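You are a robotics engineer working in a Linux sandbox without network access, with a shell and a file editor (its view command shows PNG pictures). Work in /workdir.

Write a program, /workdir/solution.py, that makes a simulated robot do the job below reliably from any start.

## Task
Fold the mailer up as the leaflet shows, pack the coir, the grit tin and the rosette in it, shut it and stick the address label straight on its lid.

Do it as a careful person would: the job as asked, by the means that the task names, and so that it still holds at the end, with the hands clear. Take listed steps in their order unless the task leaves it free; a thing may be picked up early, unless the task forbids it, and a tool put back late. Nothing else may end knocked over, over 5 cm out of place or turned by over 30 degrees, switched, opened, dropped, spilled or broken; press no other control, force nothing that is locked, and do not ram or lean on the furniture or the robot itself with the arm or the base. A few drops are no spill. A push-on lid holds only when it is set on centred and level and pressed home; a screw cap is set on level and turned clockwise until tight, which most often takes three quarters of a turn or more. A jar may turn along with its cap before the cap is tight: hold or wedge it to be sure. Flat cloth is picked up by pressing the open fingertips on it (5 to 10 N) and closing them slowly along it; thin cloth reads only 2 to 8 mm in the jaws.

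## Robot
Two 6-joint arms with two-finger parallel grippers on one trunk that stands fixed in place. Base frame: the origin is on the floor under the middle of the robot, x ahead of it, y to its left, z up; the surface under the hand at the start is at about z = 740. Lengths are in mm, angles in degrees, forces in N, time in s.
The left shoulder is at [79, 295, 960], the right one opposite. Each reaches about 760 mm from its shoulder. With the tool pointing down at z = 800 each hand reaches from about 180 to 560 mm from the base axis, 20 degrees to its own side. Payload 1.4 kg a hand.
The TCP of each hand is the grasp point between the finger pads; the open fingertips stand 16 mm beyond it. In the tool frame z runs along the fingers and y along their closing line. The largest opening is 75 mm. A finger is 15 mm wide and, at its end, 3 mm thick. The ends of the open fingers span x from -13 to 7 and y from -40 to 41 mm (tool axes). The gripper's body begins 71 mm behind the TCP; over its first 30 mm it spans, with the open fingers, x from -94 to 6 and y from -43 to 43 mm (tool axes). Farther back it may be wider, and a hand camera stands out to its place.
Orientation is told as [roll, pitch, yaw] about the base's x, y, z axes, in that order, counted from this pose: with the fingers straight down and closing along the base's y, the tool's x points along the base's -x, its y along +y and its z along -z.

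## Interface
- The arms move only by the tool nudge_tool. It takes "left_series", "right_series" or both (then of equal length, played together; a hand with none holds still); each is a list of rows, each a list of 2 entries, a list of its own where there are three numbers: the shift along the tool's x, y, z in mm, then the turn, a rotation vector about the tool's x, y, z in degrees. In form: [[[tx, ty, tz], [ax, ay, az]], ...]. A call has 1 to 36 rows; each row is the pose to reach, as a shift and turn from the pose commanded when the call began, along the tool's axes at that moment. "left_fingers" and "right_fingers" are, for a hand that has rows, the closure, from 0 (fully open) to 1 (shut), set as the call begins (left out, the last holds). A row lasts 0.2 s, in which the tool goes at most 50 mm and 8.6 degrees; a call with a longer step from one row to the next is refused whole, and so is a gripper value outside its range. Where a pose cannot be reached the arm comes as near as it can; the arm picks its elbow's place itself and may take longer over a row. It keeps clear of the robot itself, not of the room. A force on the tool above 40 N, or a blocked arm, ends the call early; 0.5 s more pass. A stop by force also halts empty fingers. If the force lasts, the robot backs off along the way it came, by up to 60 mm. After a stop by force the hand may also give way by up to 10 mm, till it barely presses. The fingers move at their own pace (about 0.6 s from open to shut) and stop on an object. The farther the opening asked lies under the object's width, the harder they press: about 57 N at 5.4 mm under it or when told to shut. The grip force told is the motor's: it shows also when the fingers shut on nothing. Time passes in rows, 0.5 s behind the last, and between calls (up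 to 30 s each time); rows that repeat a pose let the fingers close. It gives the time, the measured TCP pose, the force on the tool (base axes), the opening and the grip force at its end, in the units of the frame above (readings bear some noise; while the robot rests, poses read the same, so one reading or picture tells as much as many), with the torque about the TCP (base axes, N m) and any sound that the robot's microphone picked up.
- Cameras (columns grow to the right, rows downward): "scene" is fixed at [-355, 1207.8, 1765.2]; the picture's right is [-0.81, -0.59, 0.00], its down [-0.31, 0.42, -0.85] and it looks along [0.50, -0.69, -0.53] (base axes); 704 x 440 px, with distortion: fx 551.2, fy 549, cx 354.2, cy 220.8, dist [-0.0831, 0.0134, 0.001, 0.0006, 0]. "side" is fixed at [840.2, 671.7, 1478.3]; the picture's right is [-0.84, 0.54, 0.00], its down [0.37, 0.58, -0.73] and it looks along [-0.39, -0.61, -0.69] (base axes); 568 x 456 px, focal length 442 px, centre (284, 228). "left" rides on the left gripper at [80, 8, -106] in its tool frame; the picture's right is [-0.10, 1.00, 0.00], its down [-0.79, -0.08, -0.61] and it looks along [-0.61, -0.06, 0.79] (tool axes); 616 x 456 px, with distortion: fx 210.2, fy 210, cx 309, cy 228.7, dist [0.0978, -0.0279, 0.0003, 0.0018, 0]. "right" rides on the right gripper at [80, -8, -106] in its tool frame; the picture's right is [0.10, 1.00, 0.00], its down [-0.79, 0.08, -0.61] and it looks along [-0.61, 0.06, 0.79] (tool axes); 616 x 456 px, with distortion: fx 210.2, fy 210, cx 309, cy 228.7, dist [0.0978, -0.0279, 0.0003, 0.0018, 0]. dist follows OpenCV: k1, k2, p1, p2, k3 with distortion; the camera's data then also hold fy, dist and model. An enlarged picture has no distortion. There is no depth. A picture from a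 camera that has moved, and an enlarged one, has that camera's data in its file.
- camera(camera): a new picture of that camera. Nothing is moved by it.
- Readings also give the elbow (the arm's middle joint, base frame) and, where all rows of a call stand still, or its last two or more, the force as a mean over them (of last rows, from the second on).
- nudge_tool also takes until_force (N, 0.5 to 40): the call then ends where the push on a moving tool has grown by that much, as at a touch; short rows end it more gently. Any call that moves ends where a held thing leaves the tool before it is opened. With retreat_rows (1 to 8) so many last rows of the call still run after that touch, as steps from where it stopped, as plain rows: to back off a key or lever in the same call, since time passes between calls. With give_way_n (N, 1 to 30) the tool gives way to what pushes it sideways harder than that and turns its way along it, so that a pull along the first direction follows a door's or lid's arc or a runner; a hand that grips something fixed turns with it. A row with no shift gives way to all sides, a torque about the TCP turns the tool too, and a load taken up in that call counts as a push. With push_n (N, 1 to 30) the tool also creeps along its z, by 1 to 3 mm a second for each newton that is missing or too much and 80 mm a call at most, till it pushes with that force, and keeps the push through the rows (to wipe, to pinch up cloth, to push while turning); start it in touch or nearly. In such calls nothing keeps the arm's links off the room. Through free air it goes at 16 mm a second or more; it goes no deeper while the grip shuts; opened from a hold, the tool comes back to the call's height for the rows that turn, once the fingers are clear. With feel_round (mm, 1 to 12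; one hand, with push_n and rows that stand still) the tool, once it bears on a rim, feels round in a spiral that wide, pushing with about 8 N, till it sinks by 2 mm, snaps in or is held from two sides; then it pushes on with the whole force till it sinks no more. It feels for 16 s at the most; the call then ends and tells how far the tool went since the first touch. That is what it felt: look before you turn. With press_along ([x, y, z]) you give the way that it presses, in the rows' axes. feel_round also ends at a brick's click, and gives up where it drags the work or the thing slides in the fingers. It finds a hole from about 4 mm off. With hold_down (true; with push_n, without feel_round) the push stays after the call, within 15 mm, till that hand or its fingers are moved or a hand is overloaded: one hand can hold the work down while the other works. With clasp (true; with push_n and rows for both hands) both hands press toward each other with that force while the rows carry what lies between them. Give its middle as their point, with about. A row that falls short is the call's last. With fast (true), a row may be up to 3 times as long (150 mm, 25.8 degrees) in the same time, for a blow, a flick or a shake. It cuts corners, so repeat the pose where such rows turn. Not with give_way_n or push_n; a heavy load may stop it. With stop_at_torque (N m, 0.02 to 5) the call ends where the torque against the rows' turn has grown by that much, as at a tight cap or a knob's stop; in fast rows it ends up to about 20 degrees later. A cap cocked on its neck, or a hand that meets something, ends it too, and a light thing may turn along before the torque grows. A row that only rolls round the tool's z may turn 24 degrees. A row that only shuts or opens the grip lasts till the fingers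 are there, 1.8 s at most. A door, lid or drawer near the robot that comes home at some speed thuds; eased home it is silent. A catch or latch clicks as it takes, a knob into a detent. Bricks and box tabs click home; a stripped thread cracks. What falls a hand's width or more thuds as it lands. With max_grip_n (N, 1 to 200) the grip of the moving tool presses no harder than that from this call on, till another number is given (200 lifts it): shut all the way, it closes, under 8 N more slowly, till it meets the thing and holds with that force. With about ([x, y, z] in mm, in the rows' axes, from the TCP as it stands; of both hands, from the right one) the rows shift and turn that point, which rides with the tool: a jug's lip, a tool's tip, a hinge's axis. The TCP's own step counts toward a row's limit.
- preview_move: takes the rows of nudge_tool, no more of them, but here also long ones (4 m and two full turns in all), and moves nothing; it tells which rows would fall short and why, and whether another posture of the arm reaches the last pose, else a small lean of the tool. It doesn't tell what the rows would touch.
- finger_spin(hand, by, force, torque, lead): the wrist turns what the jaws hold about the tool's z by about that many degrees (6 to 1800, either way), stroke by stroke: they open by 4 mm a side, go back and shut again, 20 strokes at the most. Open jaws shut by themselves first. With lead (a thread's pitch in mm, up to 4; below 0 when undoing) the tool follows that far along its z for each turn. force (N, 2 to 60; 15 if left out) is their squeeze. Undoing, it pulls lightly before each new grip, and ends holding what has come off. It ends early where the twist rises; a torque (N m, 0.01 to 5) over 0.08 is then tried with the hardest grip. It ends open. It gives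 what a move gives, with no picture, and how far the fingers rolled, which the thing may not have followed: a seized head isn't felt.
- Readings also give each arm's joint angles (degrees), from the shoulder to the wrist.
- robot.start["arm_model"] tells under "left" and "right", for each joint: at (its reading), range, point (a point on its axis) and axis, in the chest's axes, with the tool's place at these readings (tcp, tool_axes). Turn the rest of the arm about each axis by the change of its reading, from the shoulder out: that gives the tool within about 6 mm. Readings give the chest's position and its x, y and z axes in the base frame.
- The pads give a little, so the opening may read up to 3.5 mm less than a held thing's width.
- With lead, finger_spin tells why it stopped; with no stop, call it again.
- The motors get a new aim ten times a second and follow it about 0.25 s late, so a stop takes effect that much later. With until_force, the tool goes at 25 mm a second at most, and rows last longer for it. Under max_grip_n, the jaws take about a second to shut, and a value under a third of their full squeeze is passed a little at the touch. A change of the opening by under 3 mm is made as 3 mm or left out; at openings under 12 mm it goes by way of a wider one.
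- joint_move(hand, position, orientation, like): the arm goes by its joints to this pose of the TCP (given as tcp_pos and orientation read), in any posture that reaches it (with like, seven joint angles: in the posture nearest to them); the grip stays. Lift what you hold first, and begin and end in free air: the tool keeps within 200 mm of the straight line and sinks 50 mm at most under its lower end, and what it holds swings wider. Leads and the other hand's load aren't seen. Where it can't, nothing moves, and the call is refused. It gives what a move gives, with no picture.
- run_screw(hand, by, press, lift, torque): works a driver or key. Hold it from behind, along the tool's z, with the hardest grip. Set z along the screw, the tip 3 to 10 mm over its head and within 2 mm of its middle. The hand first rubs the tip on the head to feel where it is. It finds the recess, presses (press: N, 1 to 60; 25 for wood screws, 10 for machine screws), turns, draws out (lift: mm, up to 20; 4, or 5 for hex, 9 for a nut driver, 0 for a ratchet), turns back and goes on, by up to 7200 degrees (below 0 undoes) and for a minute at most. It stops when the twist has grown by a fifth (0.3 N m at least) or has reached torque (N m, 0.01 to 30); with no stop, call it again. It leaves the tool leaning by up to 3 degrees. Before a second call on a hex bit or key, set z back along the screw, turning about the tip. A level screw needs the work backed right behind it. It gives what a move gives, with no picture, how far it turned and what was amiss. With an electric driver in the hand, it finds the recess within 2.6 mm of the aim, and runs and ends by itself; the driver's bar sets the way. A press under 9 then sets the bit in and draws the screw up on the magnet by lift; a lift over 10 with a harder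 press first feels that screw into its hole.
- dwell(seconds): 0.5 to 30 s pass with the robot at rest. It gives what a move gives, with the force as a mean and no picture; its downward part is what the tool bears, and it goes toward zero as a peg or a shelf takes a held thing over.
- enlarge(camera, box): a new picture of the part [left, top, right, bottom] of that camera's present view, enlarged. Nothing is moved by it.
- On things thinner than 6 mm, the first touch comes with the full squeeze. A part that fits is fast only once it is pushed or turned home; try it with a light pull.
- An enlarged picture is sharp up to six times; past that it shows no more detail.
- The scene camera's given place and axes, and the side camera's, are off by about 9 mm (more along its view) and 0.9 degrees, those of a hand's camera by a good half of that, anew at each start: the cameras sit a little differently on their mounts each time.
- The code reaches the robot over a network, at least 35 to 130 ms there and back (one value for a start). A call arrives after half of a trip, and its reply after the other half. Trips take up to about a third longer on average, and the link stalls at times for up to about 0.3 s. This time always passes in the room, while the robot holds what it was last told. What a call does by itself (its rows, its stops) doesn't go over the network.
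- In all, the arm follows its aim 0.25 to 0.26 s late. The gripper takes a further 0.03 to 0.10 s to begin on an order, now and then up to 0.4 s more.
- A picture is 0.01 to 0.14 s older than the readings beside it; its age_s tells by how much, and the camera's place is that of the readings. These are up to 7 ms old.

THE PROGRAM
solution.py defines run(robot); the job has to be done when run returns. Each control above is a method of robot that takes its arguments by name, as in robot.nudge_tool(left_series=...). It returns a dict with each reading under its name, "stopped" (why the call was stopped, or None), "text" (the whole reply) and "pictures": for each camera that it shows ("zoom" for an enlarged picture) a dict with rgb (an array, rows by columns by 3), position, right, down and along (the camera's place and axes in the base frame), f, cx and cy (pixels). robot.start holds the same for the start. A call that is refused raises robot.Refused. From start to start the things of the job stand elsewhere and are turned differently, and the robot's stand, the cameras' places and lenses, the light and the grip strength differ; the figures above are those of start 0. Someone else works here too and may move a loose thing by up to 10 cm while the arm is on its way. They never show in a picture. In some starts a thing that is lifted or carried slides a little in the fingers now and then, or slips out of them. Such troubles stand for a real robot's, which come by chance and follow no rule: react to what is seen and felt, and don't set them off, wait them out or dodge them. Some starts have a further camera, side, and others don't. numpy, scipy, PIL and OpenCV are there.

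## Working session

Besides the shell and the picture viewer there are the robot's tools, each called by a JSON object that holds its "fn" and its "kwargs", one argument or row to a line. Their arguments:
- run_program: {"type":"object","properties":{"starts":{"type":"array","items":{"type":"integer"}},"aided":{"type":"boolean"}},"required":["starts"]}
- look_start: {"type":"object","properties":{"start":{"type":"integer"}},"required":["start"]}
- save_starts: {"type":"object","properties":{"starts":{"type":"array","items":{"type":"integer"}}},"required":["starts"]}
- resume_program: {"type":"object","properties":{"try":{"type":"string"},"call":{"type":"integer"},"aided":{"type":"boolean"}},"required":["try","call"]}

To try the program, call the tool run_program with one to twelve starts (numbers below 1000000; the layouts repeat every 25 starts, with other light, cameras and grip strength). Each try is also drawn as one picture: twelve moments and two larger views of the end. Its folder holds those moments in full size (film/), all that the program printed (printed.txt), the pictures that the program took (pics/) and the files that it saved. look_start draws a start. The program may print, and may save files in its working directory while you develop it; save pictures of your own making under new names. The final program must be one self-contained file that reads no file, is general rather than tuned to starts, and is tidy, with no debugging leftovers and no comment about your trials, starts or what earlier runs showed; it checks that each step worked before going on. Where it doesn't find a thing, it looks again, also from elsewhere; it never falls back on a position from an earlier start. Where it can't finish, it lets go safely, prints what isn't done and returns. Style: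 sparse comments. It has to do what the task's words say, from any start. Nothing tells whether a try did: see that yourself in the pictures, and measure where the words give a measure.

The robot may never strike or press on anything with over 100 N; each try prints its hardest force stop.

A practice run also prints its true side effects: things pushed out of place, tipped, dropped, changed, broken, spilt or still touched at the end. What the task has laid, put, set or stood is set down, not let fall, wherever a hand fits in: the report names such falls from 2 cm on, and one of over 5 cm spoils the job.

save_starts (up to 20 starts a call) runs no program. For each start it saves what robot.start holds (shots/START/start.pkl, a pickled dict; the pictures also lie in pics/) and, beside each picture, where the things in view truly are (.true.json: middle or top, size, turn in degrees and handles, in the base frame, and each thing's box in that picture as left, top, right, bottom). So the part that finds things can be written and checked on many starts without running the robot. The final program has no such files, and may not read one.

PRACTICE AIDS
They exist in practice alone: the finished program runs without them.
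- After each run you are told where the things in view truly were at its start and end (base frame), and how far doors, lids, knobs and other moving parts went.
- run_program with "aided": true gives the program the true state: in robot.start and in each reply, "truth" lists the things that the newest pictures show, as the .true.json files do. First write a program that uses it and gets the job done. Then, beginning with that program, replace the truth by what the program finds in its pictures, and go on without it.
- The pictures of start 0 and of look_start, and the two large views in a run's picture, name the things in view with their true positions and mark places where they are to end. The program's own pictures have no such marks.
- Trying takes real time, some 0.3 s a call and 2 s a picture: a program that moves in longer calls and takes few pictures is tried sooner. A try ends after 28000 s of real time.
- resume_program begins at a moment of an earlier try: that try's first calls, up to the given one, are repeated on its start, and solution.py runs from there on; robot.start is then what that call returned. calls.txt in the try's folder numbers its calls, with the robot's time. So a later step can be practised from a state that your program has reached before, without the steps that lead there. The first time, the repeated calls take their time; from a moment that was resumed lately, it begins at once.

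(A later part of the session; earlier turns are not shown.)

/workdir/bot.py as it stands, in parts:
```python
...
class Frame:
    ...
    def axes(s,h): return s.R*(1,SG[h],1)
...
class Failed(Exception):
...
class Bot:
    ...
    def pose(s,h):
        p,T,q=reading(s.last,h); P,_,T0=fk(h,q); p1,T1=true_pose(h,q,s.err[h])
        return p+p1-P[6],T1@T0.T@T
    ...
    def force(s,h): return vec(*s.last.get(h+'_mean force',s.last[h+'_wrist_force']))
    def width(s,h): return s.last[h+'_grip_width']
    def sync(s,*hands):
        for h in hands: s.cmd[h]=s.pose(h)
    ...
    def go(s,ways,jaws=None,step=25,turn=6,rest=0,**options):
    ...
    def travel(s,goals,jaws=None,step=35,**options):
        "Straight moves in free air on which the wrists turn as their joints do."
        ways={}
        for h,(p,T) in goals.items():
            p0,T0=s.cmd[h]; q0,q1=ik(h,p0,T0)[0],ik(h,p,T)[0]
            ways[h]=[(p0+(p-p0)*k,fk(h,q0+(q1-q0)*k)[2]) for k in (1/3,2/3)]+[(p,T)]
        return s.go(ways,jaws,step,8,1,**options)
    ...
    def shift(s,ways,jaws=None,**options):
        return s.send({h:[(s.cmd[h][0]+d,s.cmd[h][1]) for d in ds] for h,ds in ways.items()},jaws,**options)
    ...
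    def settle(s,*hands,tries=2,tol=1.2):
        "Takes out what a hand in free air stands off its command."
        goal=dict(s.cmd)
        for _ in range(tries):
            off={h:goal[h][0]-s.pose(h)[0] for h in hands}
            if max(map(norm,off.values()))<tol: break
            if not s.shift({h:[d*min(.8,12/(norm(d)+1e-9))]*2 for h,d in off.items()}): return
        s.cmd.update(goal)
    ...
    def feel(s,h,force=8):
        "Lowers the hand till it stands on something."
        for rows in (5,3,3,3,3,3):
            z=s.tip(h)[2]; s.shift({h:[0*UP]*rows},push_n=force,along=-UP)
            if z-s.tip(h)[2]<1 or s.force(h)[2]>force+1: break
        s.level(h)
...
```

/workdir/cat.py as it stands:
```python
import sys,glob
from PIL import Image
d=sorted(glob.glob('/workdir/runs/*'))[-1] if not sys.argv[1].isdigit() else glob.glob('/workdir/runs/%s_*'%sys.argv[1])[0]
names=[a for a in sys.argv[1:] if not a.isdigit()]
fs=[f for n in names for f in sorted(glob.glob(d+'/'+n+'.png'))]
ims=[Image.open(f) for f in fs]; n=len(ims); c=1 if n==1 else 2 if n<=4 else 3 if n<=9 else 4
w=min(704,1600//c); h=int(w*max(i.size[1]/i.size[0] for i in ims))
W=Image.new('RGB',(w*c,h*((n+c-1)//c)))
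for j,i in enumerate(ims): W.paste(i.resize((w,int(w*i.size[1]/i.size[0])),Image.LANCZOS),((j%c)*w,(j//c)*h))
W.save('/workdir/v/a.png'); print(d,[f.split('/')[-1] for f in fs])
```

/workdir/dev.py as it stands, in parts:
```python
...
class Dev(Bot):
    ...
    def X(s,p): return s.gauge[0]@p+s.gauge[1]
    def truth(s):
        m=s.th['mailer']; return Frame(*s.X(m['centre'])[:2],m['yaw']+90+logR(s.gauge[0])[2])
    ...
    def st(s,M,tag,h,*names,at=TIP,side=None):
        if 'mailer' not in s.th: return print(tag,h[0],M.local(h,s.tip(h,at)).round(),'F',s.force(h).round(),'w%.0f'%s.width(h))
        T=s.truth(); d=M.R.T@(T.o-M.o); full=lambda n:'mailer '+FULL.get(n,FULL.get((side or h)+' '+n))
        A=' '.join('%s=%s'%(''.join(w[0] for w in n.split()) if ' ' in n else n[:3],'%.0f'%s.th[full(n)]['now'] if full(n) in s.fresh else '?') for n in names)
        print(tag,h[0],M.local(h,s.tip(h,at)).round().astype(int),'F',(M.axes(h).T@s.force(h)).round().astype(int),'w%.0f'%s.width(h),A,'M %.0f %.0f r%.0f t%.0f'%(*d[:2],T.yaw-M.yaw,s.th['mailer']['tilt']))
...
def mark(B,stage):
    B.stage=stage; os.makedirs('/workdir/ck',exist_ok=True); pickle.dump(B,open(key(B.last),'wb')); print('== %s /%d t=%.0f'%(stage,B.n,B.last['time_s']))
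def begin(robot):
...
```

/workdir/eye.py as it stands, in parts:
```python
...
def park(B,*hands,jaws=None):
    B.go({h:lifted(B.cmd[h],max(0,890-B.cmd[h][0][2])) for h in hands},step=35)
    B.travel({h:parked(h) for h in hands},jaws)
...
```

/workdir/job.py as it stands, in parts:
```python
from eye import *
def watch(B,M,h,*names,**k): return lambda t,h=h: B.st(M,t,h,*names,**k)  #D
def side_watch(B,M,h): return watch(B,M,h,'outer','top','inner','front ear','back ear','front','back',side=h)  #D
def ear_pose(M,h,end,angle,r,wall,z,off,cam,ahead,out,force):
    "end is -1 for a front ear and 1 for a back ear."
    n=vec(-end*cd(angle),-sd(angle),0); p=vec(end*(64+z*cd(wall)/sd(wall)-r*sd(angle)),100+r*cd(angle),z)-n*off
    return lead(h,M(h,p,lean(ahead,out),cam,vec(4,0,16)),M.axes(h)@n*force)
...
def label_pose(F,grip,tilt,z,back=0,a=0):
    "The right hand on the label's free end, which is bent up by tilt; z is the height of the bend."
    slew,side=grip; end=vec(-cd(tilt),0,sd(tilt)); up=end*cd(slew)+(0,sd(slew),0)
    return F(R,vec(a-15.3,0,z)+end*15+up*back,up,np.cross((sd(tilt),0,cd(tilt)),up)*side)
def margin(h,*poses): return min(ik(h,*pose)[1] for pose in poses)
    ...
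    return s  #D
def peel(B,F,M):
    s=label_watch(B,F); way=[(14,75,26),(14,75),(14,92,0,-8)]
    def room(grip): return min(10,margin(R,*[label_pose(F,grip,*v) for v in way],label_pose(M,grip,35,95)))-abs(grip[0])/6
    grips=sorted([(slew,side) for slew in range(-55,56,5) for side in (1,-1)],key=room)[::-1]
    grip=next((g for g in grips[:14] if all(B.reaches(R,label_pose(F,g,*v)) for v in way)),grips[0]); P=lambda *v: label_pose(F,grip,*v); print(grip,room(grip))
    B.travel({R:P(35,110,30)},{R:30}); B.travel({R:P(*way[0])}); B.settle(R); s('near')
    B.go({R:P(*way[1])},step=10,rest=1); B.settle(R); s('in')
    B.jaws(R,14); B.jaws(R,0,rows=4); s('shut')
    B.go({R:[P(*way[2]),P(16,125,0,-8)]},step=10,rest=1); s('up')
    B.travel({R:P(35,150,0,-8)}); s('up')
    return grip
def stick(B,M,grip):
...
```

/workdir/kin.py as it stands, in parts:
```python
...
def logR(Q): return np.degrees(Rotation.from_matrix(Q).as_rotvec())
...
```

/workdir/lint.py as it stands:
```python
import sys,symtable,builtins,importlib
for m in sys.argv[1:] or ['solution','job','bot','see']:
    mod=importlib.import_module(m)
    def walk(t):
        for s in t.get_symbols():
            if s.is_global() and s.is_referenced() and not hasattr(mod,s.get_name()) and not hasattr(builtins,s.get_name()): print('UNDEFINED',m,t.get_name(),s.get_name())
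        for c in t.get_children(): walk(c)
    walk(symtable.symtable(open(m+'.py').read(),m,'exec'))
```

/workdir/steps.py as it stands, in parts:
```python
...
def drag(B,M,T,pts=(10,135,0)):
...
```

{"fn": "resume_program", "kwargs": {
  "try": "132_start15",
  "call": 386,
  "aided": true
}}

```text
start 15: the program ran to its end; ended at 761 s after 50 calls; force stops 0; side effects: none; picture: runs/135_start15/film.png
truly, at the start (base frame, mm): mailer middle [368.0, 19.0, 741.0], turned -91.0 degrees; coir middle [482.0, 425.0, 760.0], turned -83.0 degrees; mailer inside top [372.0, 19.0, 743.0], turned -91.0 degrees; grit tin middle [398.0, 415.0, 760.0], turned -83.0 degrees; rosette middle [315.0, 407.0, 766.0], turned -83.0 degrees; address label middle [375.0, -320.0, 815.0], turned -100.0 degrees; mailer right front ear middle [269.0, -109.0, 741.0], turned to -0.0 degrees (shut 90.0, open 0.0); mailer front wall middle [269.0, 20.0, 741.0], turned to 0.0 degrees (shut 90.0, open 0.0); mailer right outer wall middle [366.0, -119.0, 741.0], turned to 0.0 degrees (shut 90.0, open 0.0); mailer right wall top middle [365.0, -157.0, 741.0], turned to 0.0 degrees (shut 90.0, open 0.0); mailer right inner wall middle [365.0, -194.0, 741.0], turned to 0.0 degrees (shut 90.0, open 0.0); mailer left front ear middle [272.0, 149.0, 741.0], turned to -0.0 degrees (shut 90.0, open 0.0); mailer right back ear middle [463.0, -111.0, 741.0], turned to 0.0 degrees (shut 90.0, open 0.0); mailer back wall middle [466.0, 18.0, 741.0], turned to -0.0 degrees (shut 90.0, open 0.0); mailer left outer wall middle [369.0, 157.0, 741.0], turned to 0.0 degrees (shut 90.0, open 0.0); goods board middle [398.0, 415.0, 744.0], turned -83.0 degrees
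truly, at the end (base frame, mm): mailer middle [453.0, 82.0, 741.0], turned -87.0 degrees; coir middle [465.0, 376.0, 760.0], turned -60.0 degrees; address label middle [375.0, -320.0, 815.0], turned -100.0 degrees; mailer lid middle [453.0, 82.0, 808.0], turned to 91.0 degrees (shut 90.0, open 0.0); mailer front wall middle [389.0, 78.0, 776.0], turned to 89.3 degrees (shut 90.0, open 0.0); mailer tuck flap middle [392.0, 78.0, 775.0], turned to 88.6 degrees (shut 90.0, open 0.0); mailer right wall top middle [459.0, -18.0, 810.0], turned to 93.8 degrees (shut 90.0, open 0.0); mailer back wall middle [516.0, 85.0, 776.0], turned to 91.1 degrees (shut 90.0, open 0.0); mailer left wall top middle [447.0, 182.0, 810.0], turned to 91.3 degrees (shut 90.0, open 0.0); mailer right inner wall middle [459.0, -15.0, 776.0], turned to 85.6 degrees (shut 90.0, open 0.0); mailer right outer wall middle [459.0, -22.0, 776.0], turned to 89.6 degrees (shut 90.0, open 0.0); mailer left lid wing middle [448.0, 174.0, 782.0], turned to 89.2 degrees (shut 90.0, open 0.0); mailer left inner wall middle [447.0, 178.0, 776.0], turned to 88.1 degrees (shut 90.0, open 0.0); mailer left outer wall middle [447.0, 185.0, 776.0], turned to 89.6 degrees (shut 90.0, open 0.0); mailer left front ear middle [412.0, 179.0, 775.0], turned to 89.6 degrees (shut 90.0, open 0.0); mailer leaflet middle [800.0, -32.0, 873.0], turned -84.0 degrees
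truly, parts that move: mailer right front ear turns from 90 (shut) to 0 (open) degrees: -0 at the start, -0 to 90.1 on the way, 89.6 at the end; mailer front wall turns from 90 (shut) to 0 (open) degrees: 0 at the start, 0 to 89.3 on the way, 89.3 at the end; mailer right outer wall turns from 90 (shut) to 0 (open) degrees: 0 at the start, 0 to 90.2 on the way, 89.6 at the end; mailer right wall top turns from 90 (shut) to 0 (open) degrees: 0 at the start, 0 to 93.9 on the way, 93.8 at the end; mailer right inner wall turns from 90 (shut) to 0 (open) degrees: 0 at the start, 0 to 85.6 on the way, 85.6 at the end; mailer left front ear turns from 90 (shut) to 0 (open) degrees: -0 at the start, -0 to 89.6 on the way, 89.6 at the end; mailer right back ear turns from 90 (shut) to 0 (open) degrees: 0 at the start, 0 to 0 on the way, 0 at the end; mailer back wall turns from 90 (shut) to 0 (open) degrees: -0 at the start, -0 to 91.1 on the way, 91.1 at the end
```

```bash
cd /workdir && ./lg; python3 cat.py 135 'a*.png'
```

```text
(45, 1) 0.5882606722333179
    #402 right hand out of reach, approached as far as the .. (row 3: the arm would meet the robot's body; short by 7.0 mm and 3.0 degrees)
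near [-53.  17.  91.] th 18.6 F [0. 0. 3.] w30.4 label [ 0.  0. 75.] -100.0 0 [814.0, 816.0] True [412.0, -327.0] M [   7.  -409.4] -87.0
    #403 right hand out of reach, approached as far as the .. (row 1: the arm would meet the robot's body; short by 6.0 mm and 1.0 degrees)
in [-50.  17.  90.] th 17.7 F [-1. -1.  3.] w30.4 label [ 0.  0. 75.] -100.0 0 [814.0, 816.0] True [412.0, -327.0] M [   7.  -409.4] -87.0
shut [-50.  17.  90.] th 17.2 F [-1. -1. -0.] w0.0 label [ 0.  0. 75.] -100.0 0 [814.0, 816.0] True [412.0, -327.0] M [   7.  -409.4] -87.0
    #406 right hand out of reach, approached as far as the .. (row 2: the arm would meet the robot's body; short by 8.0 mm and 1.0 degrees)
up [-46.  12.  93.] th 16.3 F [-2. -1.  4.] w0.0 label [ 0.  0. 75.] -100.0 0 [814.0, 816.0] True [412.0, -327.0] M [   7.  -409.4] -87.0
up [-31.   3. 162.] th 33.3 F [ 0.  0. -5.] w0.0 label [ 0.  0. 75.] -100.0 0 [814.0, 816.0] True [412.0, -327.0] M [   7.  -409.4] -87.0
== peeled /407 t=726
over [-17.   0. 144.] th 35.0 F [-5. -3.  4.] w0.0 label [-99. 397.  75.] -100.0 0 [814.0, 816.0] True [412.0, -327.0] M [0. 0.] -87.0
80 [-16.  -0. 123.] th 34.9 F [ 2.  1. -0.] w0.0 label [-99. 397.  75.] -100.0 0 [814.0, 816.0] True [412.0, -327.0] M [0. 0.] -87.0
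74 [-16.  -0. 119.] th 34.8 F [-2. -2.  4.] w0.0 label [-99. 397.  75.] -100.0 0 [814.0, 816.0] True [412.0, -327.0] M [0. 0.] -87.0
70 [-16.  -1. 115.] th 34.8 F [-2. -2.  4.] w0.0 label [-99. 397.  75.] -100.0 0 [814.0, 816.0] True [412.0, -327.0] M [0. 0.] -87.0
0.33 [-15.  -1. 113.] th 36.0 F [-3. -2.  3.] w0.0 label [-99. 397.  75.] -100.0 0 [814.0, 816.0] True [412.0, -327.0] M [0. 0.] -87.0
0.66 [-18.  -0. 104.] th 36.9 F [ 1. -1.  4.] w0.0 label [-99. 397.  75.] -100.0 0 [814.0, 816.0] True [412.0, -327.0] M [0. 0.] -87.0
1 [-20.   0.  97.] th 37.4 F [-0. -1.  4.] w0.0 label [-99. 397.  75.] -100.0 0 [814.0, 816.0] True [412.0, -327.0] M [0. 0.] -87.0
held [ 28. -10.  71.] th 37.3 F [ 5. -1. 14.] w0.0 label [-99. 397.  75.] -100.0 0 [814.0, 816.0] True [412.0, -327.0] M [0. 0.] -87.0
open [-17.  -1. 104.] th 35.6 F [ 0. -2.  4.] w11.9 label [-99. 397.  75.] -100.0 0 [814.0, 816.0] True [412.0, -327.0] M [0. 0.] -87.0
5 [-19.   3. 105.] th 35.9 F [ 3.  3. -4.] w11.9 label [-99. 397.  75.] -100.0 0 [814.0, 816.0] True [412.0, -327.0] M [0. 0.] -87.0
10 [-23.   6. 103.] th 36.4 F [ 3.  2. -5.] w11.9 label [-99. 397.  75.] -100.0 0 [814.0, 816.0] True [412.0, -327.0] M [0. 0.] -87.0
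15 [-26.   9. 105.] th 36.7 F [ 2.  3. -5.] w11.9 label [-99. 397.  75.] -100.0 0 [814.0, 816.0] True [412.0, -327.0] M [0. 0.] -87.0
22 [-31.  15. 107.] th 37.1 F [ 3.  3. -6.] w11.9 label [-99. 397.  75.] -100.0 0 [814.0, 816.0] True [412.0, -327.0] M [0. 0.] -87.0
40 [-43.  29. 112.] th 38.0 F [ 2.  3. -5.] w11.9 label [-99. 397.  75.] -100.0 0 [814.0, 816.0] True [412.0, -327.0] M [0. 0.] -87.0
free [ 31.  -7. 112.] th 37.9 F [-1.  0. -3.] w0.0 label [-99. 397.  75.] -100.0 0 [814.0, 816.0] True [412.0, -327.0] M [0. 0.] -87.0
== stuck /436 t=761
436 761.0 s enlargeTraceback (most recent call last):
  File "/workdir/cat.py", line 7, in <module>
    w=min(704,1600//c); h=int(w*max(i.size[1]/i.size[0] for i in ims))
                                ~~~^^^^^^^^^^^^^^^^^^^^^^^^^^^^^^^^^^
ValueError: max() iterable argument is empty
```

View /workdir/v/a.png

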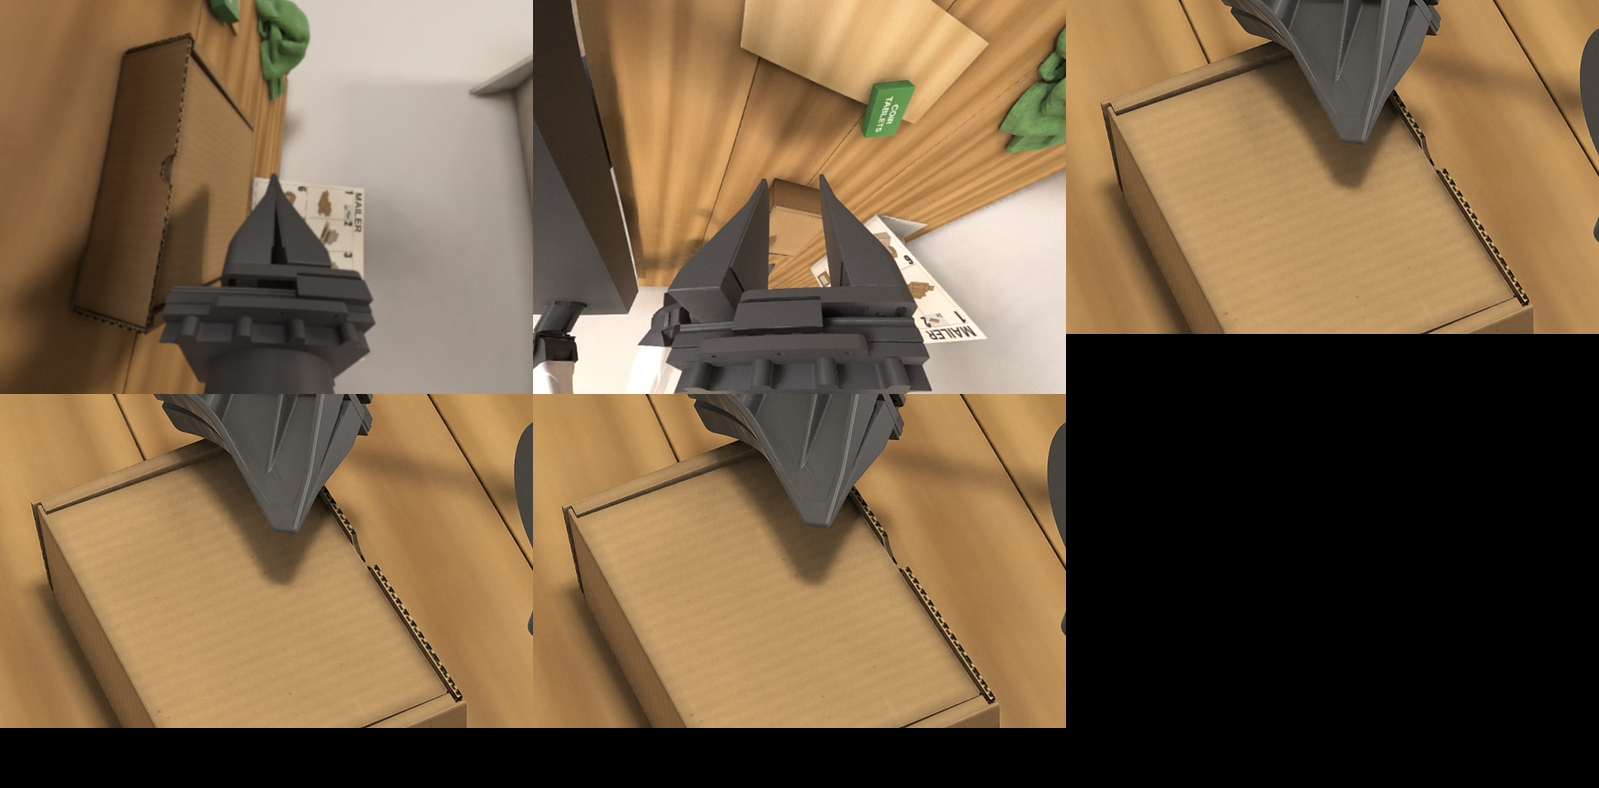

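```bash
cd /workdir && cat cat.py && cat > t6.py <<'EOF'
from job import *
def spans(ok,ys):
    out=[];a=None
    for y,o in list(zip(ys,ok))+[(None,False)]:
        if o and a is None: a=y
        if not o and a is not None: out.append('%d..%d'%(a,last)); a=None
        last=y
    return ','.join(out) or '-'
ys=range(-40,61,5)
for tilt in (35,48):
  print('tilt',tilt)
  for g in [(-10,1),(0,1),(15,1),(30,1),(0,-1),(-15,-1),(-30,-1),(-50,-1)]:
    print(g,' | '.join('%d,%d: %s'%(x,y,spans([margin(R,label_pose(Frame(x,y,w),g,tilt,88,0,6),label_pose(Frame(x,y,w),g,tilt,125,0,15))>5 for w in ys],ys)) for x,y in [(400,-80),(400,0),(400,60),(460,-80),(460,0),(460,60)]))
EOF
python3 t6.py
```

```text
import sys,glob
from PIL import Image
d=sorted(glob.glob('/workdir/runs/*'))[-1] if not sys.argv[1].isdigit() else glob.glob('/workdir/runs/%s_*'%sys.argv[1])[0]
names=[a for a in sys.argv[1:] if not a.isdigit()]
fs=[f for n in names for f in sorted(glob.glob(d+'/'+n+'.png'))]
ims=[Image.open(f) for f in fs]; n=len(ims); c=1 if n==1 else 2 if n<=4 else 3 if n<=9 else 4
w=min(704,1600//c); h=int(w*max(i.size[1]/i.size[0] for i in ims))
W=Image.new('RGB',(w*c,h*((n+c-1)//c)))
for j,i in enumerate(ims): W.paste(i.resize((w,int(w*i.size[1]/i.size[0])),Image.LANCZOS),((j%c)*w,(j//c)*h))
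W.save('/workdir/v/a.png'); print(d,[f.split('/')[-1] for f in fs])
tilt 35
(-10, 1) 400,-80: 15..60 | 400,0: 20..60 | 400,60: 25..60 | 460,-80: 10..60 | 460,0: 15..60 | 460,60: 20..60
(0, 1) 400,-80: 10..60 | 400,0: 15..60 | 400,60: 20..60 | 460,-80: 5..60 | 460,0: 10..60 | 460,60: 15..60
(15, 1) 400,-80: 0..60 | 400,0: 10..60 | 400,60: 15..60 | 460,-80: -5..60 | 460,0: 5..60 | 460,60: 10..60
(30, 1) 400,-80: -10..60 | 400,0: 0..60 | 400,60: 5..60 | 460,-80: -10..60 | 460,0: -5..60 | 460,60: 0..60
(0, -1) 400,-80: -40..60 | 400,0: -35..60 | 400,60: -25..60 | 460,-80: -40..55 | 460,0: -30..60 | 460,60: -20..60
(-15, -1) 400,-80: -30..60 | 400,0: -15..60 | 400,60: -5..60 | 460,-80: -30..60 | 460,0: -15..60 | 460,60: -5..60
(-30, -1) 400,-80: -10..60 | 400,0: 0..60 | 400,60: 10..60 | 460,-80: -10..60 | 460,0: 0..60 | 460,60: 15..60
(-50, -1) 400,-80: 10..60 | 400,0: 25..60 | 400,60: 30..60 | 460,-80: 10..60 | 460,0: 20..60 | 460,60: 30..60
tilt 48
(-10, 1) 400,-80: 15..60 | 400,0: 25..60 | 400,60: 30..60 | 460,-80: 10..60 | 460,0: 20..60 | 460,60: 25..60
(0, 1) 400,-80: 10..60 | 400,0: 20..60 | 400,60: 25..60 | 460,-80: 5..60 | 460,0: 15..60 | 460,60: 20..60
(15, 1) 400,-80: 5..60 | 400,0: 10..60 | 400,60: 15..60 | 460,-80: 0..60 | 460,0: 5..60 | 460,60: 10..60
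(30, 1) 400,-80: -5..60 | 400,0: 5..60 | 400,60: 10..60 | 460,-80: -5..60 | 460,0: 0..60 | 460,60: 5..60
(0, -1) 400,-80: -40..55 | 400,0: -35..60 | 400,60: -20..60 | 460,-80: -40..50 | 460,0: -30..60 | 460,60: -15..60
(-15, -1) 400,-80: -30..60 | 400,0: -15..60 | 400,60: 0..60 | 460,-80: -30..60 | 460,0: -10..60 | 460,60: 5..60
(-30, -1) 400,-80: -10..60 | 400,0: 5..60 | 400,60: 15..60 | 460,-80: -10..60 | 460,0: 5..60 | 460,60: 20..60
(-50, -1) 400,-80: 15..60 | 400,0: 25..60 | 400,60: 35..60 | 460,-80: 15..60 | 460,0: 25..60 | 460,60: 35..60
```

```bash
cd /workdir && python3 - <<'EOF'
s=open('job.py').read()
s=s.replace('''def ear_pose(M,h''','''def drag(B,M,T,a,b,z=0):
    "Two fingertips press on the card and slide it from M to T."
    P=lambda F,h,up: (F(h,(a,b,z+up))[0]+(F.R@DOWN-DOWN)@TIP,DOWN)
    B.travel({h:P(M,h,70) for h in SG},{L:0,R:0}); B.go({h:P(M,h,14) for h in SG},rest=1)
    for h in SG: B.feel(h)
    goal={h:B.pose(h)[0]+P(T,h,0)[0]-P(M,h,0)[0] for h in SG}
    for _ in range(3):
        d={h:(goal[h]-B.pose(h)[0])*(1,1,0) for h in SG}; far=max(map(norm,d.values())); n=int(far/12)+1
        if far<5: break
        B.shift({h:[d[h]*min(1,i/n) for i in range(1,n+2)] for h in SG},push_n=6); B.st(T,'drag',L)
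    B.sync(L,R); B.shift({h:[UP*z for z in (4,15,40,70,70)] for h in SG}); B.sync(L,R); B.st(T,'up',L)
def ear_pose(M,h''',1)
s=s.replace('''way=[(14,75,26),(14,75),(14,92,0,-8)]''','''way=[(25,73,24),(14,75),(14,92,0,-6)]''')
s=s.replace(''',label_pose(M,grip,35,95)))-abs''','''))-abs''').replace('def peel(B,F,M)','def peel(B,F)')
s=s.replace("B.go({R:P(*way[1])},step=10,rest=1); B.settle(R); s('in')","B.go({R:[P(22,74),P(*way[1])]},step=10,rest=1); B.settle(R); s('in')")
open('job.py','w').write(s)
EOF
cat > solution.py <<'EOF'
import sys; sys.path.insert(0,'/workdir')
from dev import *
from job import *
def run(robot):
    B=begin(robot); t=B.th['address label']; F=Frame(*B.X(t['centre'])[:2],t['yaw']+90+logR(B.gauge[0])[2]); M=B.truth()
    park(B,L,R); drag(B,M,Frame(430,0,30),0,75,70); park(B,L,R); M=B.truth(); mark(B,'turned')
    B.grip=peel(B,F); mark(B,'peeled')
    if B.width(R)>.1: stick(B,M,B.grip); mark(B,'stuck')
EOF
python3 lint.py job eye
```

```text
(no output)
```

{"fn": "resume_program", "kwargs": {
  "try": "135_start15",
  "call": 386,
  "aided": true
}}

```text
start 15: the program ran to its end; ended at 781 s after 55 calls; force stops 0; side effects: none; picture: runs/136_start15/film.png
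truly, at the start (base frame, mm): mailer middle [368.0, 19.0, 741.0], turned -91.0 degrees; coir middle [482.0, 425.0, 760.0], turned -83.0 degrees; mailer inside top [372.0, 19.0, 743.0], turned -91.0 degrees; grit tin middle [398.0, 415.0, 760.0], turned -83.0 degrees; rosette middle [315.0, 407.0, 766.0], turned -83.0 degrees; address label middle [375.0, -320.0, 815.0], turned -100.0 degrees; mailer right front ear middle [269.0, -109.0, 741.0], turned to -0.0 degrees (shut 90.0, open 0.0); mailer front wall middle [269.0, 20.0, 741.0], turned to 0.0 degrees (shut 90.0, open 0.0); mailer right outer wall middle [366.0, -119.0, 741.0], turned to 0.0 degrees (shut 90.0, open 0.0); mailer right wall top middle [365.0, -157.0, 741.0], turned to 0.0 degrees (shut 90.0, open 0.0); mailer right inner wall middle [365.0, -194.0, 741.0], turned to 0.0 degrees (shut 90.0, open 0.0); mailer left front ear middle [272.0, 149.0, 741.0], turned to -0.0 degrees (shut 90.0, open 0.0); mailer right back ear middle [463.0, -111.0, 741.0], turned to 0.0 degrees (shut 90.0, open 0.0); mailer back wall middle [466.0, 18.0, 741.0], turned to -0.0 degrees (shut 90.0, open 0.0); mailer left outer wall middle [369.0, 157.0, 741.0], turned to 0.0 degrees (shut 90.0, open 0.0); goods board middle [398.0, 415.0, 744.0], turned -83.0 degrees
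truly, at the end (base frame, mm): coir middle [465.0, 376.0, 760.0], turned -60.0 degrees; address label middle [436.0, 31.0, 815.0], turned -102.0 degrees; label feeder middle [472.0, 23.0, 777.0], turned -102.0 degrees; mailer front wall middle [429.0, 113.0, 776.0], turned to 89.3 degrees (shut 90.0, open 0.0); mailer tuck flap middle [430.0, 116.0, 776.0], turned to 89.1 degrees (shut 90.0, open 0.0); mailer lid middle [451.0, 174.0, 809.0], turned to 90.6 degrees (shut 90.0, open 0.0); mailer right wall top middle [545.0, 139.0, 810.0], turned to 92.6 degrees (shut 90.0, open 0.0); mailer right lid wing middle [538.0, 142.0, 783.0], turned to 89.1 degrees (shut 90.0, open 0.0); mailer left front ear middle [345.0, 175.0, 775.0], turned to 89.6 degrees (shut 90.0, open 0.0); mailer right inner wall middle [541.0, 140.0, 776.0], turned to 86.8 degrees (shut 90.0, open 0.0); mailer right outer wall middle [548.0, 138.0, 776.0], turned to 89.6 degrees (shut 90.0, open 0.0); mailer left wall top middle [357.0, 208.0, 810.0], turned to 91.1 degrees (shut 90.0, open 0.0); mailer left lid wing middle [364.0, 206.0, 783.0], turned to 89.1 degrees (shut 90.0, open 0.0); mailer left inner wall middle [360.0, 207.0, 776.0], turned to 88.3 degrees (shut 90.0, open 0.0); mailer left outer wall middle [354.0, 209.0, 776.0], turned to 89.6 degrees (shut 90.0, open 0.0); mailer back wall middle [473.0, 233.0, 776.0], turned to 91.0 degrees (shut 90.0, open 0.0)
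truly, parts that move: mailer right front ear turns from 90 (shut) to 0 (open) degrees: -0 at the start, -0 to -0 on the way, -0 at the end; mailer front wall turns from 90 (shut) to 0 (open) degrees: 0 at the start, 0 to 89.3 on the way, 89.3 at the end; mailer right outer wall turns from 90 (shut) to 0 (open) degrees: 0 at the start, 0 to 89.6 on the way, 89.6 at the end; mailer right wall top turns from 90 (shut) to 0 (open) degrees: 0 at the start, 0 to 93.9 on the way, 92.6 at the end; mailer right inner wall turns from 90 (shut) to 0 (open) degrees: 0 at the start, 0 to 86.8 on the way, 86.8 at the end; mailer left front ear turns from 90 (shut) to 0 (open) degrees: -0 at the start, -0 to 89.6 on the way, 89.6 at the end; mailer right back ear turns from 90 (shut) to 0 (open) degrees: 0 at the start, 0 to 0 on the way, 0 at the end; mailer back wall turns from 90 (shut) to 0 (open) degrees: -0 at the start, -0 to 91.1 on the way, 91 at the end
```

```bash
cd /workdir && ./lg; python3 cat.py 'a*' 'b*'
```

```text
    #389 right hand out of reach, approached as far as the ..2 (row 12: joint 4 at its end (1 is at the shoulder); short by 29.0 mm and 0.0 degrees)
drag l [ 6 89 69] F [ 6 -2  9] w0  M 55 52 r-28 t0
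drag l [-2 76 69] F [1 5 6] w0  M 55 52 r-28 t0
drag l [-4 76 69] F [ 5 -3 10] w0  M 55 52 r-28 t0
    #398 right hand out of reach, approached as far as the .. (row 4: joint 4 at its end (1 is at the shoulder); short by 8.0 mm and 0.0 degrees)
up l [ -6  70 130] F [ 1 -2 -3] w0  M 55 52 r-28 t0
    #399 right hand out of reach, approached as far as the .. (row 1: joint 4 at its end (1 is at the shoulder); short by 9.0 mm and 0.0 degrees)
== turned /400 t=737
(-30, -1) 5.0
near [-60.  -2. 100.] th 29.9 F [-2. -1.  2.] w30.1 label [ 0.  0. 75.] -100.0 0 [814.0, 816.0] True [412.0, -327.0] M [   7.  -409.4] -87.0
in [-32.   2.  79.] th 18.6 F [-2.  1.  4.] w30.1 label [ 0.  0. 75.] -100.0 0 [814.0, 816.0] True [412.0, -327.0] M [   7.  -409.4] -87.0
shut [-30.  -0.  80.] th 16.3 F [1. 1. 0.] w0.3 label [ 0.  0. 79.] -100.0 0 [814.0, 824.0] True [412.0, -327.0] M [   7.  -409.4] -87.0
up [-36.  -9. 103.] th 26.2 F [  4.  -1. -19.] w0.3 label [-6. -9. 96.] -98.0 11 [823.0, 849.0] True [400.0, -314.0] M [   7.  -409.4] -87.0
up [-36. -19. 130.] th 45.1 F [  4.   2. -21.] w0.3 label [-11. -19. 115.] -99.0 25 [830.0, 881.0] True [385.0, -300.0] M [   7.  -409.4] -87.0
== peeled /414 t=755
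    #415 right hand out of reach, approached as far as the ..1 (row 11: joint 4 at its end (1 is at the shoulder); short by 31.0 mm and 1.0 degrees)
over [-39.  55.  93.] th 42.4 F [  4.   7. -13.] w0.3 label [-19.  69.  86.] -98.0 0 [814.0, 837.0] True [475.0, 8.0] M [0. 0.] -87.0
    #418 right hand out of reach, approached as far as the .. (row 3: joint 4 at its end (1 is at the shoulder); short by 6.0 mm and 1.0 degrees)
80 [-34.  46.  94.] th 41.5 F [ -3. -13. -10.] w0.3 label [-12.  59.  89.] -100.0 3 [817.0, 842.0] True [478.0, 16.0] M [  1.6 -87. ] -22.0
    #419 right hand out of reach, approached as far as the .. (row 3: joint 4 at its end (1 is at the shoulder); short by 6.0 mm and 1.0 degrees)
74 [-38.  44.  91.] th 41.6 F [  1.   0. -13.] w0.3 label [-16.  58.  86.] -100.0 0 [815.0, 837.0] True [476.0, 17.0] M [  1.6 -88. ] -22.0
    #420 right hand out of reach, approached as far as the .. (row 2: joint 4 at its end (1 is at the shoulder); short by 4.0 mm and 0.0 degrees)
70 [-36.  41.  95.] th 41.0 F [ -2. -10.  -8.] w0.3 label [-14.  56.  90.] -100.0 3 [817.0, 842.0] True [476.0, 20.0] M [  2.7 -89. ] -21.0
    #422 right hand out of reach, approached as far as the .. (row 2: joint 4 at its end (1 is at the shoulder); short by 5.0 mm and 1.0 degrees)
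0.33 [-36.  40.  95.] th 40.9 F [-0. -6. -7.] w0.3 label [-14.  54.  90.] -101.0 3 [817.0, 842.0] True [476.0, 20.0] M [  2.7 -89. ] -21.0
    #423 right hand out of reach, approached as far as the .. (row 2: joint 4 at its end (1 is at the shoulder); short by 5.0 mm and 1.0 degrees)
0.66 [-36.  40.  96.] th 40.9 F [ 2. -4. -8.] w0.3 label [-14.  54.  90.] -100.0 3 [817.0, 843.0] True [477.0, 20.0] M [  2.7 -90. ] -21.0
    #424 right hand out of reach, approached as far as the .. (row 2: joint 4 at its end (1 is at the shoulder); short by 5.0 mm and 1.0 degrees)
1 [-36.  39.  97.] th 41.2 F [ 3. -3. -8.] w0.3 label [-13.  53.  91.] -99.0 3 [817.0, 844.0] True [477.0, 20.0] M [  2.8 -91. ] -21.0
    #426 left hand out of reach, approached as far as the a..(row 2: the arm would meet the other arm; short by 17.0 mm and 5.0 degrees)
    #427 left hand out of reach, approached as far as the a..(row 1: the arm would meet the other arm; short by 19.0 mm and 6.0 degrees)
    #428 left hand out of reach, approached as far as the a..(row 1: the arm would meet the robot's body; short by 0.0 mm and 0.0 degrees)
    #430 left hand out of reach, approached as far as the a..(row 1: the arm would meet the other arm; short by 5.0 mm and 0.0 degrees)
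    #431 left hand out of reach, approached as far as the a..(row 1: the arm would meet the other arm; short by 5.0 mm and 0.0 degrees)
held [-129. -208.  170.] th 41.1 F [-2.  0.  2.] w0.0 label [-14.  52.  90.] -99.0 4 [817.0, 844.0] True [477.0, 21.0] M [  2.8 -91. ] -20.0
open [-22.  39. 124.] th 36.8 F [ 0. -1. -3.] w13.3 label [-20.  50.  75.] -102.0 0 [814.0, 816.0] True [472.0, 23.0] M [  2.8 -92. ] -20.0
    #434 right hand out of reach, approached as far as the .. (row 1: the arm would meet the other arm; short by 5.0 mm and 1.0 degrees)
5 [-22.  39. 124.] th 36.8 F [ 1. -0. -3.] w13.3 label [-20.  50.  75.] -102.0 0 [814.0, 816.0] True [472.0, 23.0] M [  2.8 -92. ] -20.0
    #435 right hand out of reach, approached as far as the .. (row 1: the arm would meet the other arm; short by 5.0 mm and 0.0 degrees)
10 [-22.  39. 125.] th 36.8 F [-1. -1. -3.] w13.3 label [-20.  50.  75.] -102.0 0 [814.0, 816.0] True [472.0, 23.0] M [  2.8 -92. ] -20.0
    #436 right hand out of reach, approached as far as the .. (row 1: joint 4 at its end (1 is at the shoulder); short by 5.0 mm and 0.0 degrees)
15 [-22.  39. 125.] th 36.7 F [-0. -0. -2.] w13.3 label [-20.  50.  75.] -102.0 0 [814.0, 816.0] True [472.0, 23.0] M [  2.8 -92. ] -20.0
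    #437 right hand out of reach, approached as far as the .. (row 1: joint 4 at its end (1 is at the shoulder); short by 5.0 mm and 0.0 degrees)
22 [-22.  39. 125.] th 36.7 F [-0.  1. -2.] w13.3 label [-20.  50.  75.] -102.0 0 [814.0, 816.0] True [472.0, 23.0] M [  2.8 -92. ] -20.0
    #438 right hand out of reach, approached as far as the .. (row 1: joint 4 at its end (1 is at the shoulder); short by 5.0 mm and 0.0 degrees)
40 [-22.  39. 125.] th 36.7 F [ 1.  0. -2.] w13.3 label [-20.  50.  75.] -102.0 0 [814.0, 816.0] True [472.0, 23.0] M [  2.8 -92. ] -20.0
free [-132. -209.  224.] th 37.1 F [-1.  0. -3.] w0.0 label [-20.  50.  75.] -102.0 0 [814.0, 816.0] True [472.0, 23.0] M [  2.8 -92. ] -20.0
== stuck /441 t=780
441 780.5 s enlarge
/workdir/runs/136_start15 ['a10.png', 'a20.png', 'a50.png', 'a60.png', 'a70.png', 'b1.png', 'b2.png']
```

```bash
cd /workdir && python3 - <<'EOF'
s=open('job.py').read()
s=s.replace('''    P=lambda F,h,up: (F(h,(a,b,z+up))[0]+(F.R@DOWN-DOWN)@TIP,DOWN)
''','''    A=rv((0,-pitch,0))@DOWN; P=lambda F,h,up: (F.o+F.axes(h)@(a,b,z+up)-A@TIP,A)
''').replace('def drag(B,M,T,a,b,z=0)','def drag(B,M,T,a,b,z=0,pitch=0)').replace("for h in SG},push_n=6); B.st(T,'drag',L)","for h in SG},push_n=6,along=-UP); B.st(T,'drag',L)")
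s=s.replace("way=[(25,73,24),(14,75),(14,92,0,-6)]","way=[(25,73,24),(12,75),(9,85,12,0)]")
s=s.replace('''    B.go({R:[P(*way[2]),P(16,125,0,-8)]},step=10,rest=1); s('up')
    B.travel({R:P(35,150,0,-8)}); s('up')
''','''    mark(B,'pinched')
    for v in [(11,77,5),(10,80,10),(9,85,14),(9,95,16),(12,110,16)]:
        B.go({R:P(*v)},step=10,rest=2); s(v)
        if B.force(R)[2]<-13: raise Failed('stuck')
    B.travel({R:P(35,150,0,-8)}); s('up')
''').replace("from eye import *\n","from eye import *\nfrom dev import mark  #D\n")
open('job.py','w').write(s)
EOF
cat > solution.py <<'EOF'
import sys; sys.path.insert(0,'/workdir')
from dev import *
from job import *
def run(robot):
    B=begin(robot); t=B.th['address label']; F=Frame(*B.X(t['centre'])[:2],t['yaw']+90+logR(B.gauge[0])[2]); M=B.truth()
    park(B,L,R); drag(B,M,Frame(420,10,30),0,75,70,20); park(B,L,R); M=B.truth(); mark(B,'turned')
    B.grip=peel(B,F); mark(B,'peeled')
    if B.width(R)>.1: stick(B,M,B.grip); mark(B,'stuck')
EOF
python3 lint.py job eye
```

```text
(no output)
```

{"fn": "resume_program", "kwargs": {
  "try": "136_start15",
  "call": 386,
  "aided": true
}}

```text
start 15: the program ran to its end; ended at 796 s after 69 calls; force stops 0; side effects: parcel label is still touched; picture: runs/137_start15/film.png
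truly, at the start (base frame, mm): mailer middle [368.0, 19.0, 741.0], turned -91.0 degrees; coir middle [482.0, 425.0, 760.0], turned -83.0 degrees; mailer inside top [372.0, 19.0, 743.0], turned -91.0 degrees; grit tin middle [398.0, 415.0, 760.0], turned -83.0 degrees; rosette middle [315.0, 407.0, 766.0], turned -83.0 degrees; address label middle [375.0, -320.0, 815.0], turned -100.0 degrees; mailer right front ear middle [269.0, -109.0, 741.0], turned to -0.0 degrees (shut 90.0, open 0.0); mailer front wall middle [269.0, 20.0, 741.0], turned to 0.0 degrees (shut 90.0, open 0.0); mailer right outer wall middle [366.0, -119.0, 741.0], turned to 0.0 degrees (shut 90.0, open 0.0); mailer right wall top middle [365.0, -157.0, 741.0], turned to 0.0 degrees (shut 90.0, open 0.0); mailer right inner wall middle [365.0, -194.0, 741.0], turned to 0.0 degrees (shut 90.0, open 0.0); mailer left front ear middle [272.0, 149.0, 741.0], turned to -0.0 degrees (shut 90.0, open 0.0); mailer right back ear middle [463.0, -111.0, 741.0], turned to 0.0 degrees (shut 90.0, open 0.0); mailer back wall middle [466.0, 18.0, 741.0], turned to -0.0 degrees (shut 90.0, open 0.0); mailer left outer wall middle [369.0, 157.0, 741.0], turned to 0.0 degrees (shut 90.0, open 0.0); goods board middle [398.0, 415.0, 744.0], turned -83.0 degrees
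truly, at the end (base frame, mm): mailer middle [413.0, 24.0, 741.0], turned -62.0 degrees; coir middle [465.0, 376.0, 760.0], turned -60.0 degrees; address label middle [414.0, -96.0, 846.0], turned -86.0 degrees; mailer back wall middle [470.0, 53.0, 776.0], turned to 91.1 degrees (shut 90.0, open 0.0); mailer lid middle [414.0, 24.0, 808.0], turned to 91.0 degrees (shut 90.0, open 0.0); mailer left back ear middle [398.0, 129.0, 774.0], turned to 89.6 degrees (shut 90.0, open 0.0); mailer right wall top middle [460.0, -65.0, 810.0], turned to 93.9 degrees (shut 90.0, open 0.0); mailer left lid wing middle [371.0, 106.0, 782.0], turned to 89.2 degrees (shut 90.0, open 0.0); mailer left wall top middle [367.0, 113.0, 810.0], turned to 91.3 degrees (shut 90.0, open 0.0); mailer left inner wall middle [369.0, 110.0, 776.0], turned to 88.1 degrees (shut 90.0, open 0.0); mailer left outer wall middle [366.0, 116.0, 776.0], turned to 89.6 degrees (shut 90.0, open 0.0); mailer right inner wall middle [458.0, -61.0, 776.0], turned to 85.5 degrees (shut 90.0, open 0.0); mailer right outer wall middle [461.0, -68.0, 776.0], turned to 89.6 degrees (shut 90.0, open 0.0); mailer front wall middle [356.0, -6.0, 776.0], turned to 89.3 degrees (shut 90.0, open 0.0); mailer tuck flap middle [359.0, -4.0, 775.0], turned to 88.7 degrees (shut 90.0, open 0.0); mailer right back ear middle [490.0, -49.0, 774.0], turned to 89.6 degrees (shut 90.0, open 0.0)
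truly, parts that move: mailer right front ear turns from 90 (shut) to 0 (open) degrees: -0 at the start, -0 to -0 on the way, -0 at the end; mailer front wall turns from 90 (shut) to 0 (open) degrees: 0 at the start, 0 to 89.3 on the way, 89.3 at the end; mailer right outer wall turns from 90 (shut) to 0 (open) degrees: 0 at the start, 0 to 89.6 on the way, 89.6 at the end; mailer right wall top turns from 90 (shut) to 0 (open) degrees: 0 at the start, 0 to 93.9 on the way, 93.9 at the end; mailer right inner wall turns from 90 (shut) to 0 (open) degrees: 0 at the start, 0 to 85.5 on the way, 85.5 at the end; mailer left front ear turns from 90 (shut) to 0 (open) degrees: -0 at the start, -0 to -0 on the way, -0 at the end; mailer right back ear turns from 90 (shut) to 0 (open) degrees: 0 at the start, 0 to 89.6 on the way, 89.6 at the end; mailer back wall turns from 90 (shut) to 0 (open) degrees: -0 at the start, -0 to 91.1 on the way, 91.1 at the end
```

```bash
cd /workdir && ./lg; python3 cat.py 'a*' 'b*'
```

```text
drag l [14 80 70] F [ 6 -1  7] w0  M 59 39 r-28 t0
drag l [-1 76 70] F [ 7 -3  8] w0  M 59 39 r-28 t0
up l [-12  77 131] F [-1  0 -2] w0  M 59 39 r-28 t0
== turned /400 t=738
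(-50, -1) -0.4628411850367993
near [-41. -20.  85.] th 25.1 F [-0. -4.  4.] w30.1 label [ 0.  0. 75.] -100.0 0 [814.0, 816.0] True [412.0, -327.0] M [   7.  -409.4] -87.0
in [-30.   0.  78.] th 12.2 F [ 1.  1. -2.] w30.1 label [ 0.  0. 75.] -100.0 0 [814.0, 816.0] True [412.0, -327.0] M [   7.  -409.4] -87.0
shut [-31.  -0.  80.] th 11.9 F [-1. -4.  3.] w0.3 label [ 0.  0. 78.] -100.0 0 [814.0, 822.0] True [412.0, -326.0] M [   7.  -409.4] -87.0
== pinched /417 t=752
(11, 77, 5) [-31.  -3.  80.] th 10.2 F [  4. -11.   1.] w0.3 label [-0. -1. 78.] -100.0 0 [814.0, 821.0] True [411.0, -326.0] M [   7.  -409.4] -87.0
(10, 80, 10) [-35.  -7.  79.] th 9.3 F [  5. -10.  -2.] w0.3 label [-5. -5. 78.] -101.0 0 [814.0, 822.0] True [408.0, -321.0] M [   7.  -409.4] -87.0
(9, 85, 14) [-39. -12.  89.] th 8.9 F [ 1. -5.  1.] w0.3 label [ -9. -12.  87.] -101.0 13 [816.0, 838.0] True [406.0, -318.0] M [   7.  -409.4] -87.0
(9, 95, 16) [-42. -13.  98.] th 9.0 F [ 1.  2. -4.] w0.3 label [-11. -11.  96.] -100.0 13 [825.0, 846.0] True [406.0, -318.0] M [   7.  -409.4] -87.0
(12, 110, 16) [-40. -14. 117.] th 11.6 F [ 0.  4. -4.] w0.3 label [ -9. -14. 114.] -100.0 11 [845.0, 863.0] True [406.0, -318.0] M [   7.  -409.4] -87.0
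up [-36.  -2. 162.] th 34.2 F [ 1.  4. -2.] w0.3 label [ -8.  -2. 155.] -100.0 12 [879.0, 912.0] True [406.0, -318.0] M [   7.  -409.4] -87.0
== peeled /423 t=760
    #424 right hand out of reach, approached as far as the .. (row 6: joint 4 at its end (1 is at the shoulder); short by 36.0 mm and 1.0 degrees)
over [-83. 226. 153.] th 34.6 F [-3. -7.  2.] w0.3 label [-57. 229. 145.] -93.0 12 [868.0, 903.0] True [406.0, -318.0] M [0. 0.] -87.0
    #427 right hand out of reach, approached as far as the .. (row 3: joint 4 at its end (1 is at the shoulder); short by 5.0 mm and 0.0 degrees)
80 [-81. 221. 151.] th 34.6 F [-2. -8.  2.] w0.3 label [-55. 226. 143.] -93.0 12 [865.0, 901.0] True [406.0, -318.0] M [0. 0.] -87.0
    #428 right hand out of reach, approached as far as the .. (row 3: joint 4 at its end (1 is at the shoulder); short by 5.0 mm and 0.0 degrees)
74 [-79. 215. 148.] th 34.4 F [-3. -8.  1.] w0.3 label [-53. 221. 140.] -93.0 12 [863.0, 898.0] True [406.0, -318.0] M [0. 0.] -87.0
    #429 right hand out of reach, approached as far as the .. (row 3: joint 4 at its end (1 is at the shoulder); short by 6.0 mm and 0.0 degrees)
70 [-75. 208. 146.] th 34.4 F [-2. -8.  2.] w0.3 label [-49. 213. 138.] -92.0 12 [860.0, 897.0] True [406.0, -318.0] M [0. 0.] -87.0
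    #431 right hand out of reach, approached as far as the .. (row 3: joint 4 at its end (1 is at the shoulder); short by 6.0 mm and 0.0 degrees)
0.33 [-73. 203. 144.] th 34.6 F [-2. -8.  2.] w0.3 label [-47. 207. 136.] -92.0 13 [857.0, 895.0] True [406.0, -318.0] M [-28.7  50.6] -63.0
    #432 right hand out of reach, approached as far as the .. (row 3: joint 4 at its end (1 is at the shoulder); short by 5.0 mm and 0.0 degrees)
0.66 [-71. 197. 142.] th 34.8 F [-2. -9.  1.] w0.3 label [-45. 201. 134.] -91.0 13 [855.0, 893.0] True [406.0, -318.0] M [-28.7  50.6] -63.0
    #433 right hand out of reach, approached as far as the .. (row 3: joint 4 at its end (1 is at the shoulder); short by 5.0 mm and 0.0 degrees)
1 [-69. 193. 139.] th 35.3 F [-3. -8.  2.] w0.3 label [-43. 196. 131.] -91.0 13 [852.0, 890.0] True [406.0, -318.0] M [-28.7  50.6] -63.0
held [ 23. -17.   2.] th 35.3 F [ 5. -3.  8.] w0.0 label [-43. 195. 131.] -91.0 12 [853.0, 890.0] True [406.0, -318.0] M [-43.   55.8] -62.0
open [-70. 192. 139.] th 35.3 F [1. 0. 1.] w12.2 label [-55. 194. 110.] -87.0 62 [808.0, 891.0] True [406.0, -318.0] M [-43.   55.8] -62.0
    #448 right hand out of reach, approached as far as the .. (row 2: joint 4 at its end (1 is at the shoulder); short by 6.0 mm and 0.0 degrees)
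5 [-69. 189. 138.] th 35.7 F [ 0. -2.  2.] w12.2 label [-54. 190. 110.] -86.0 61 [808.0, 891.0] True [406.0, -318.0] M [-43.   55.8] -62.0
    #449 right hand out of reach, approached as far as the .. (row 2: joint 4 at its end (1 is at the shoulder); short by 6.0 mm and 0.0 degrees)
10 [-67. 185. 135.] th 35.4 F [-2. -6.  1.] w12.2 label [-51. 186. 107.] -86.0 56 [807.0, 888.0] True [406.0, -318.0] M [-43.   55.8] -62.0
    #450 right hand out of reach, approached as far as the .. (row 2: joint 4 at its end (1 is at the shoulder); short by 7.0 mm and 0.0 degrees)
15 [-66. 182. 136.] th 36.0 F [-0. -4.  0.] w12.2 label [-51. 184. 107.] -86.0 56 [807.0, 887.0] True [406.0, -318.0] M [-43.   55.8] -62.0
    #451 right hand out of reach, approached as far as the .. (row 2: joint 4 at its end (1 is at the shoulder); short by 6.0 mm and 0.0 degrees)
22 [-64. 177. 133.] th 35.5 F [ -2. -10.   1.] w12.2 label [-47. 178. 106.] -86.0 52 [807.0, 885.0] True [406.0, -318.0] M [-43.   55.8] -62.0
    #452 right hand out of reach, approached as far as the .. (row 2: joint 4 at its end (1 is at the shoulder); short by 6.0 mm and 0.0 degrees)
40 [-65. 175. 133.] th 36.1 F [-4. -9.  2.] w12.2 label [-48. 176. 106.] -86.0 51 [808.0, 884.0] True [406.0, -318.0] M [-43.   55.8] -62.0
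free [28. -6. 62.] th 36.1 F [ 0.  0. -3.] w0.0 label [-48. 176. 106.] -86.0 51 [808.0, 883.0] True [406.0, -318.0] M [-43.   55.8] -62.0
== stuck /455 t=796
455 795.7 s enlarge
/workdir/runs/137_start15 ['a10.png', 'a20.png', 'a50.png', 'a60.png', 'a70.png', 'b1.png', 'b2.png']
```

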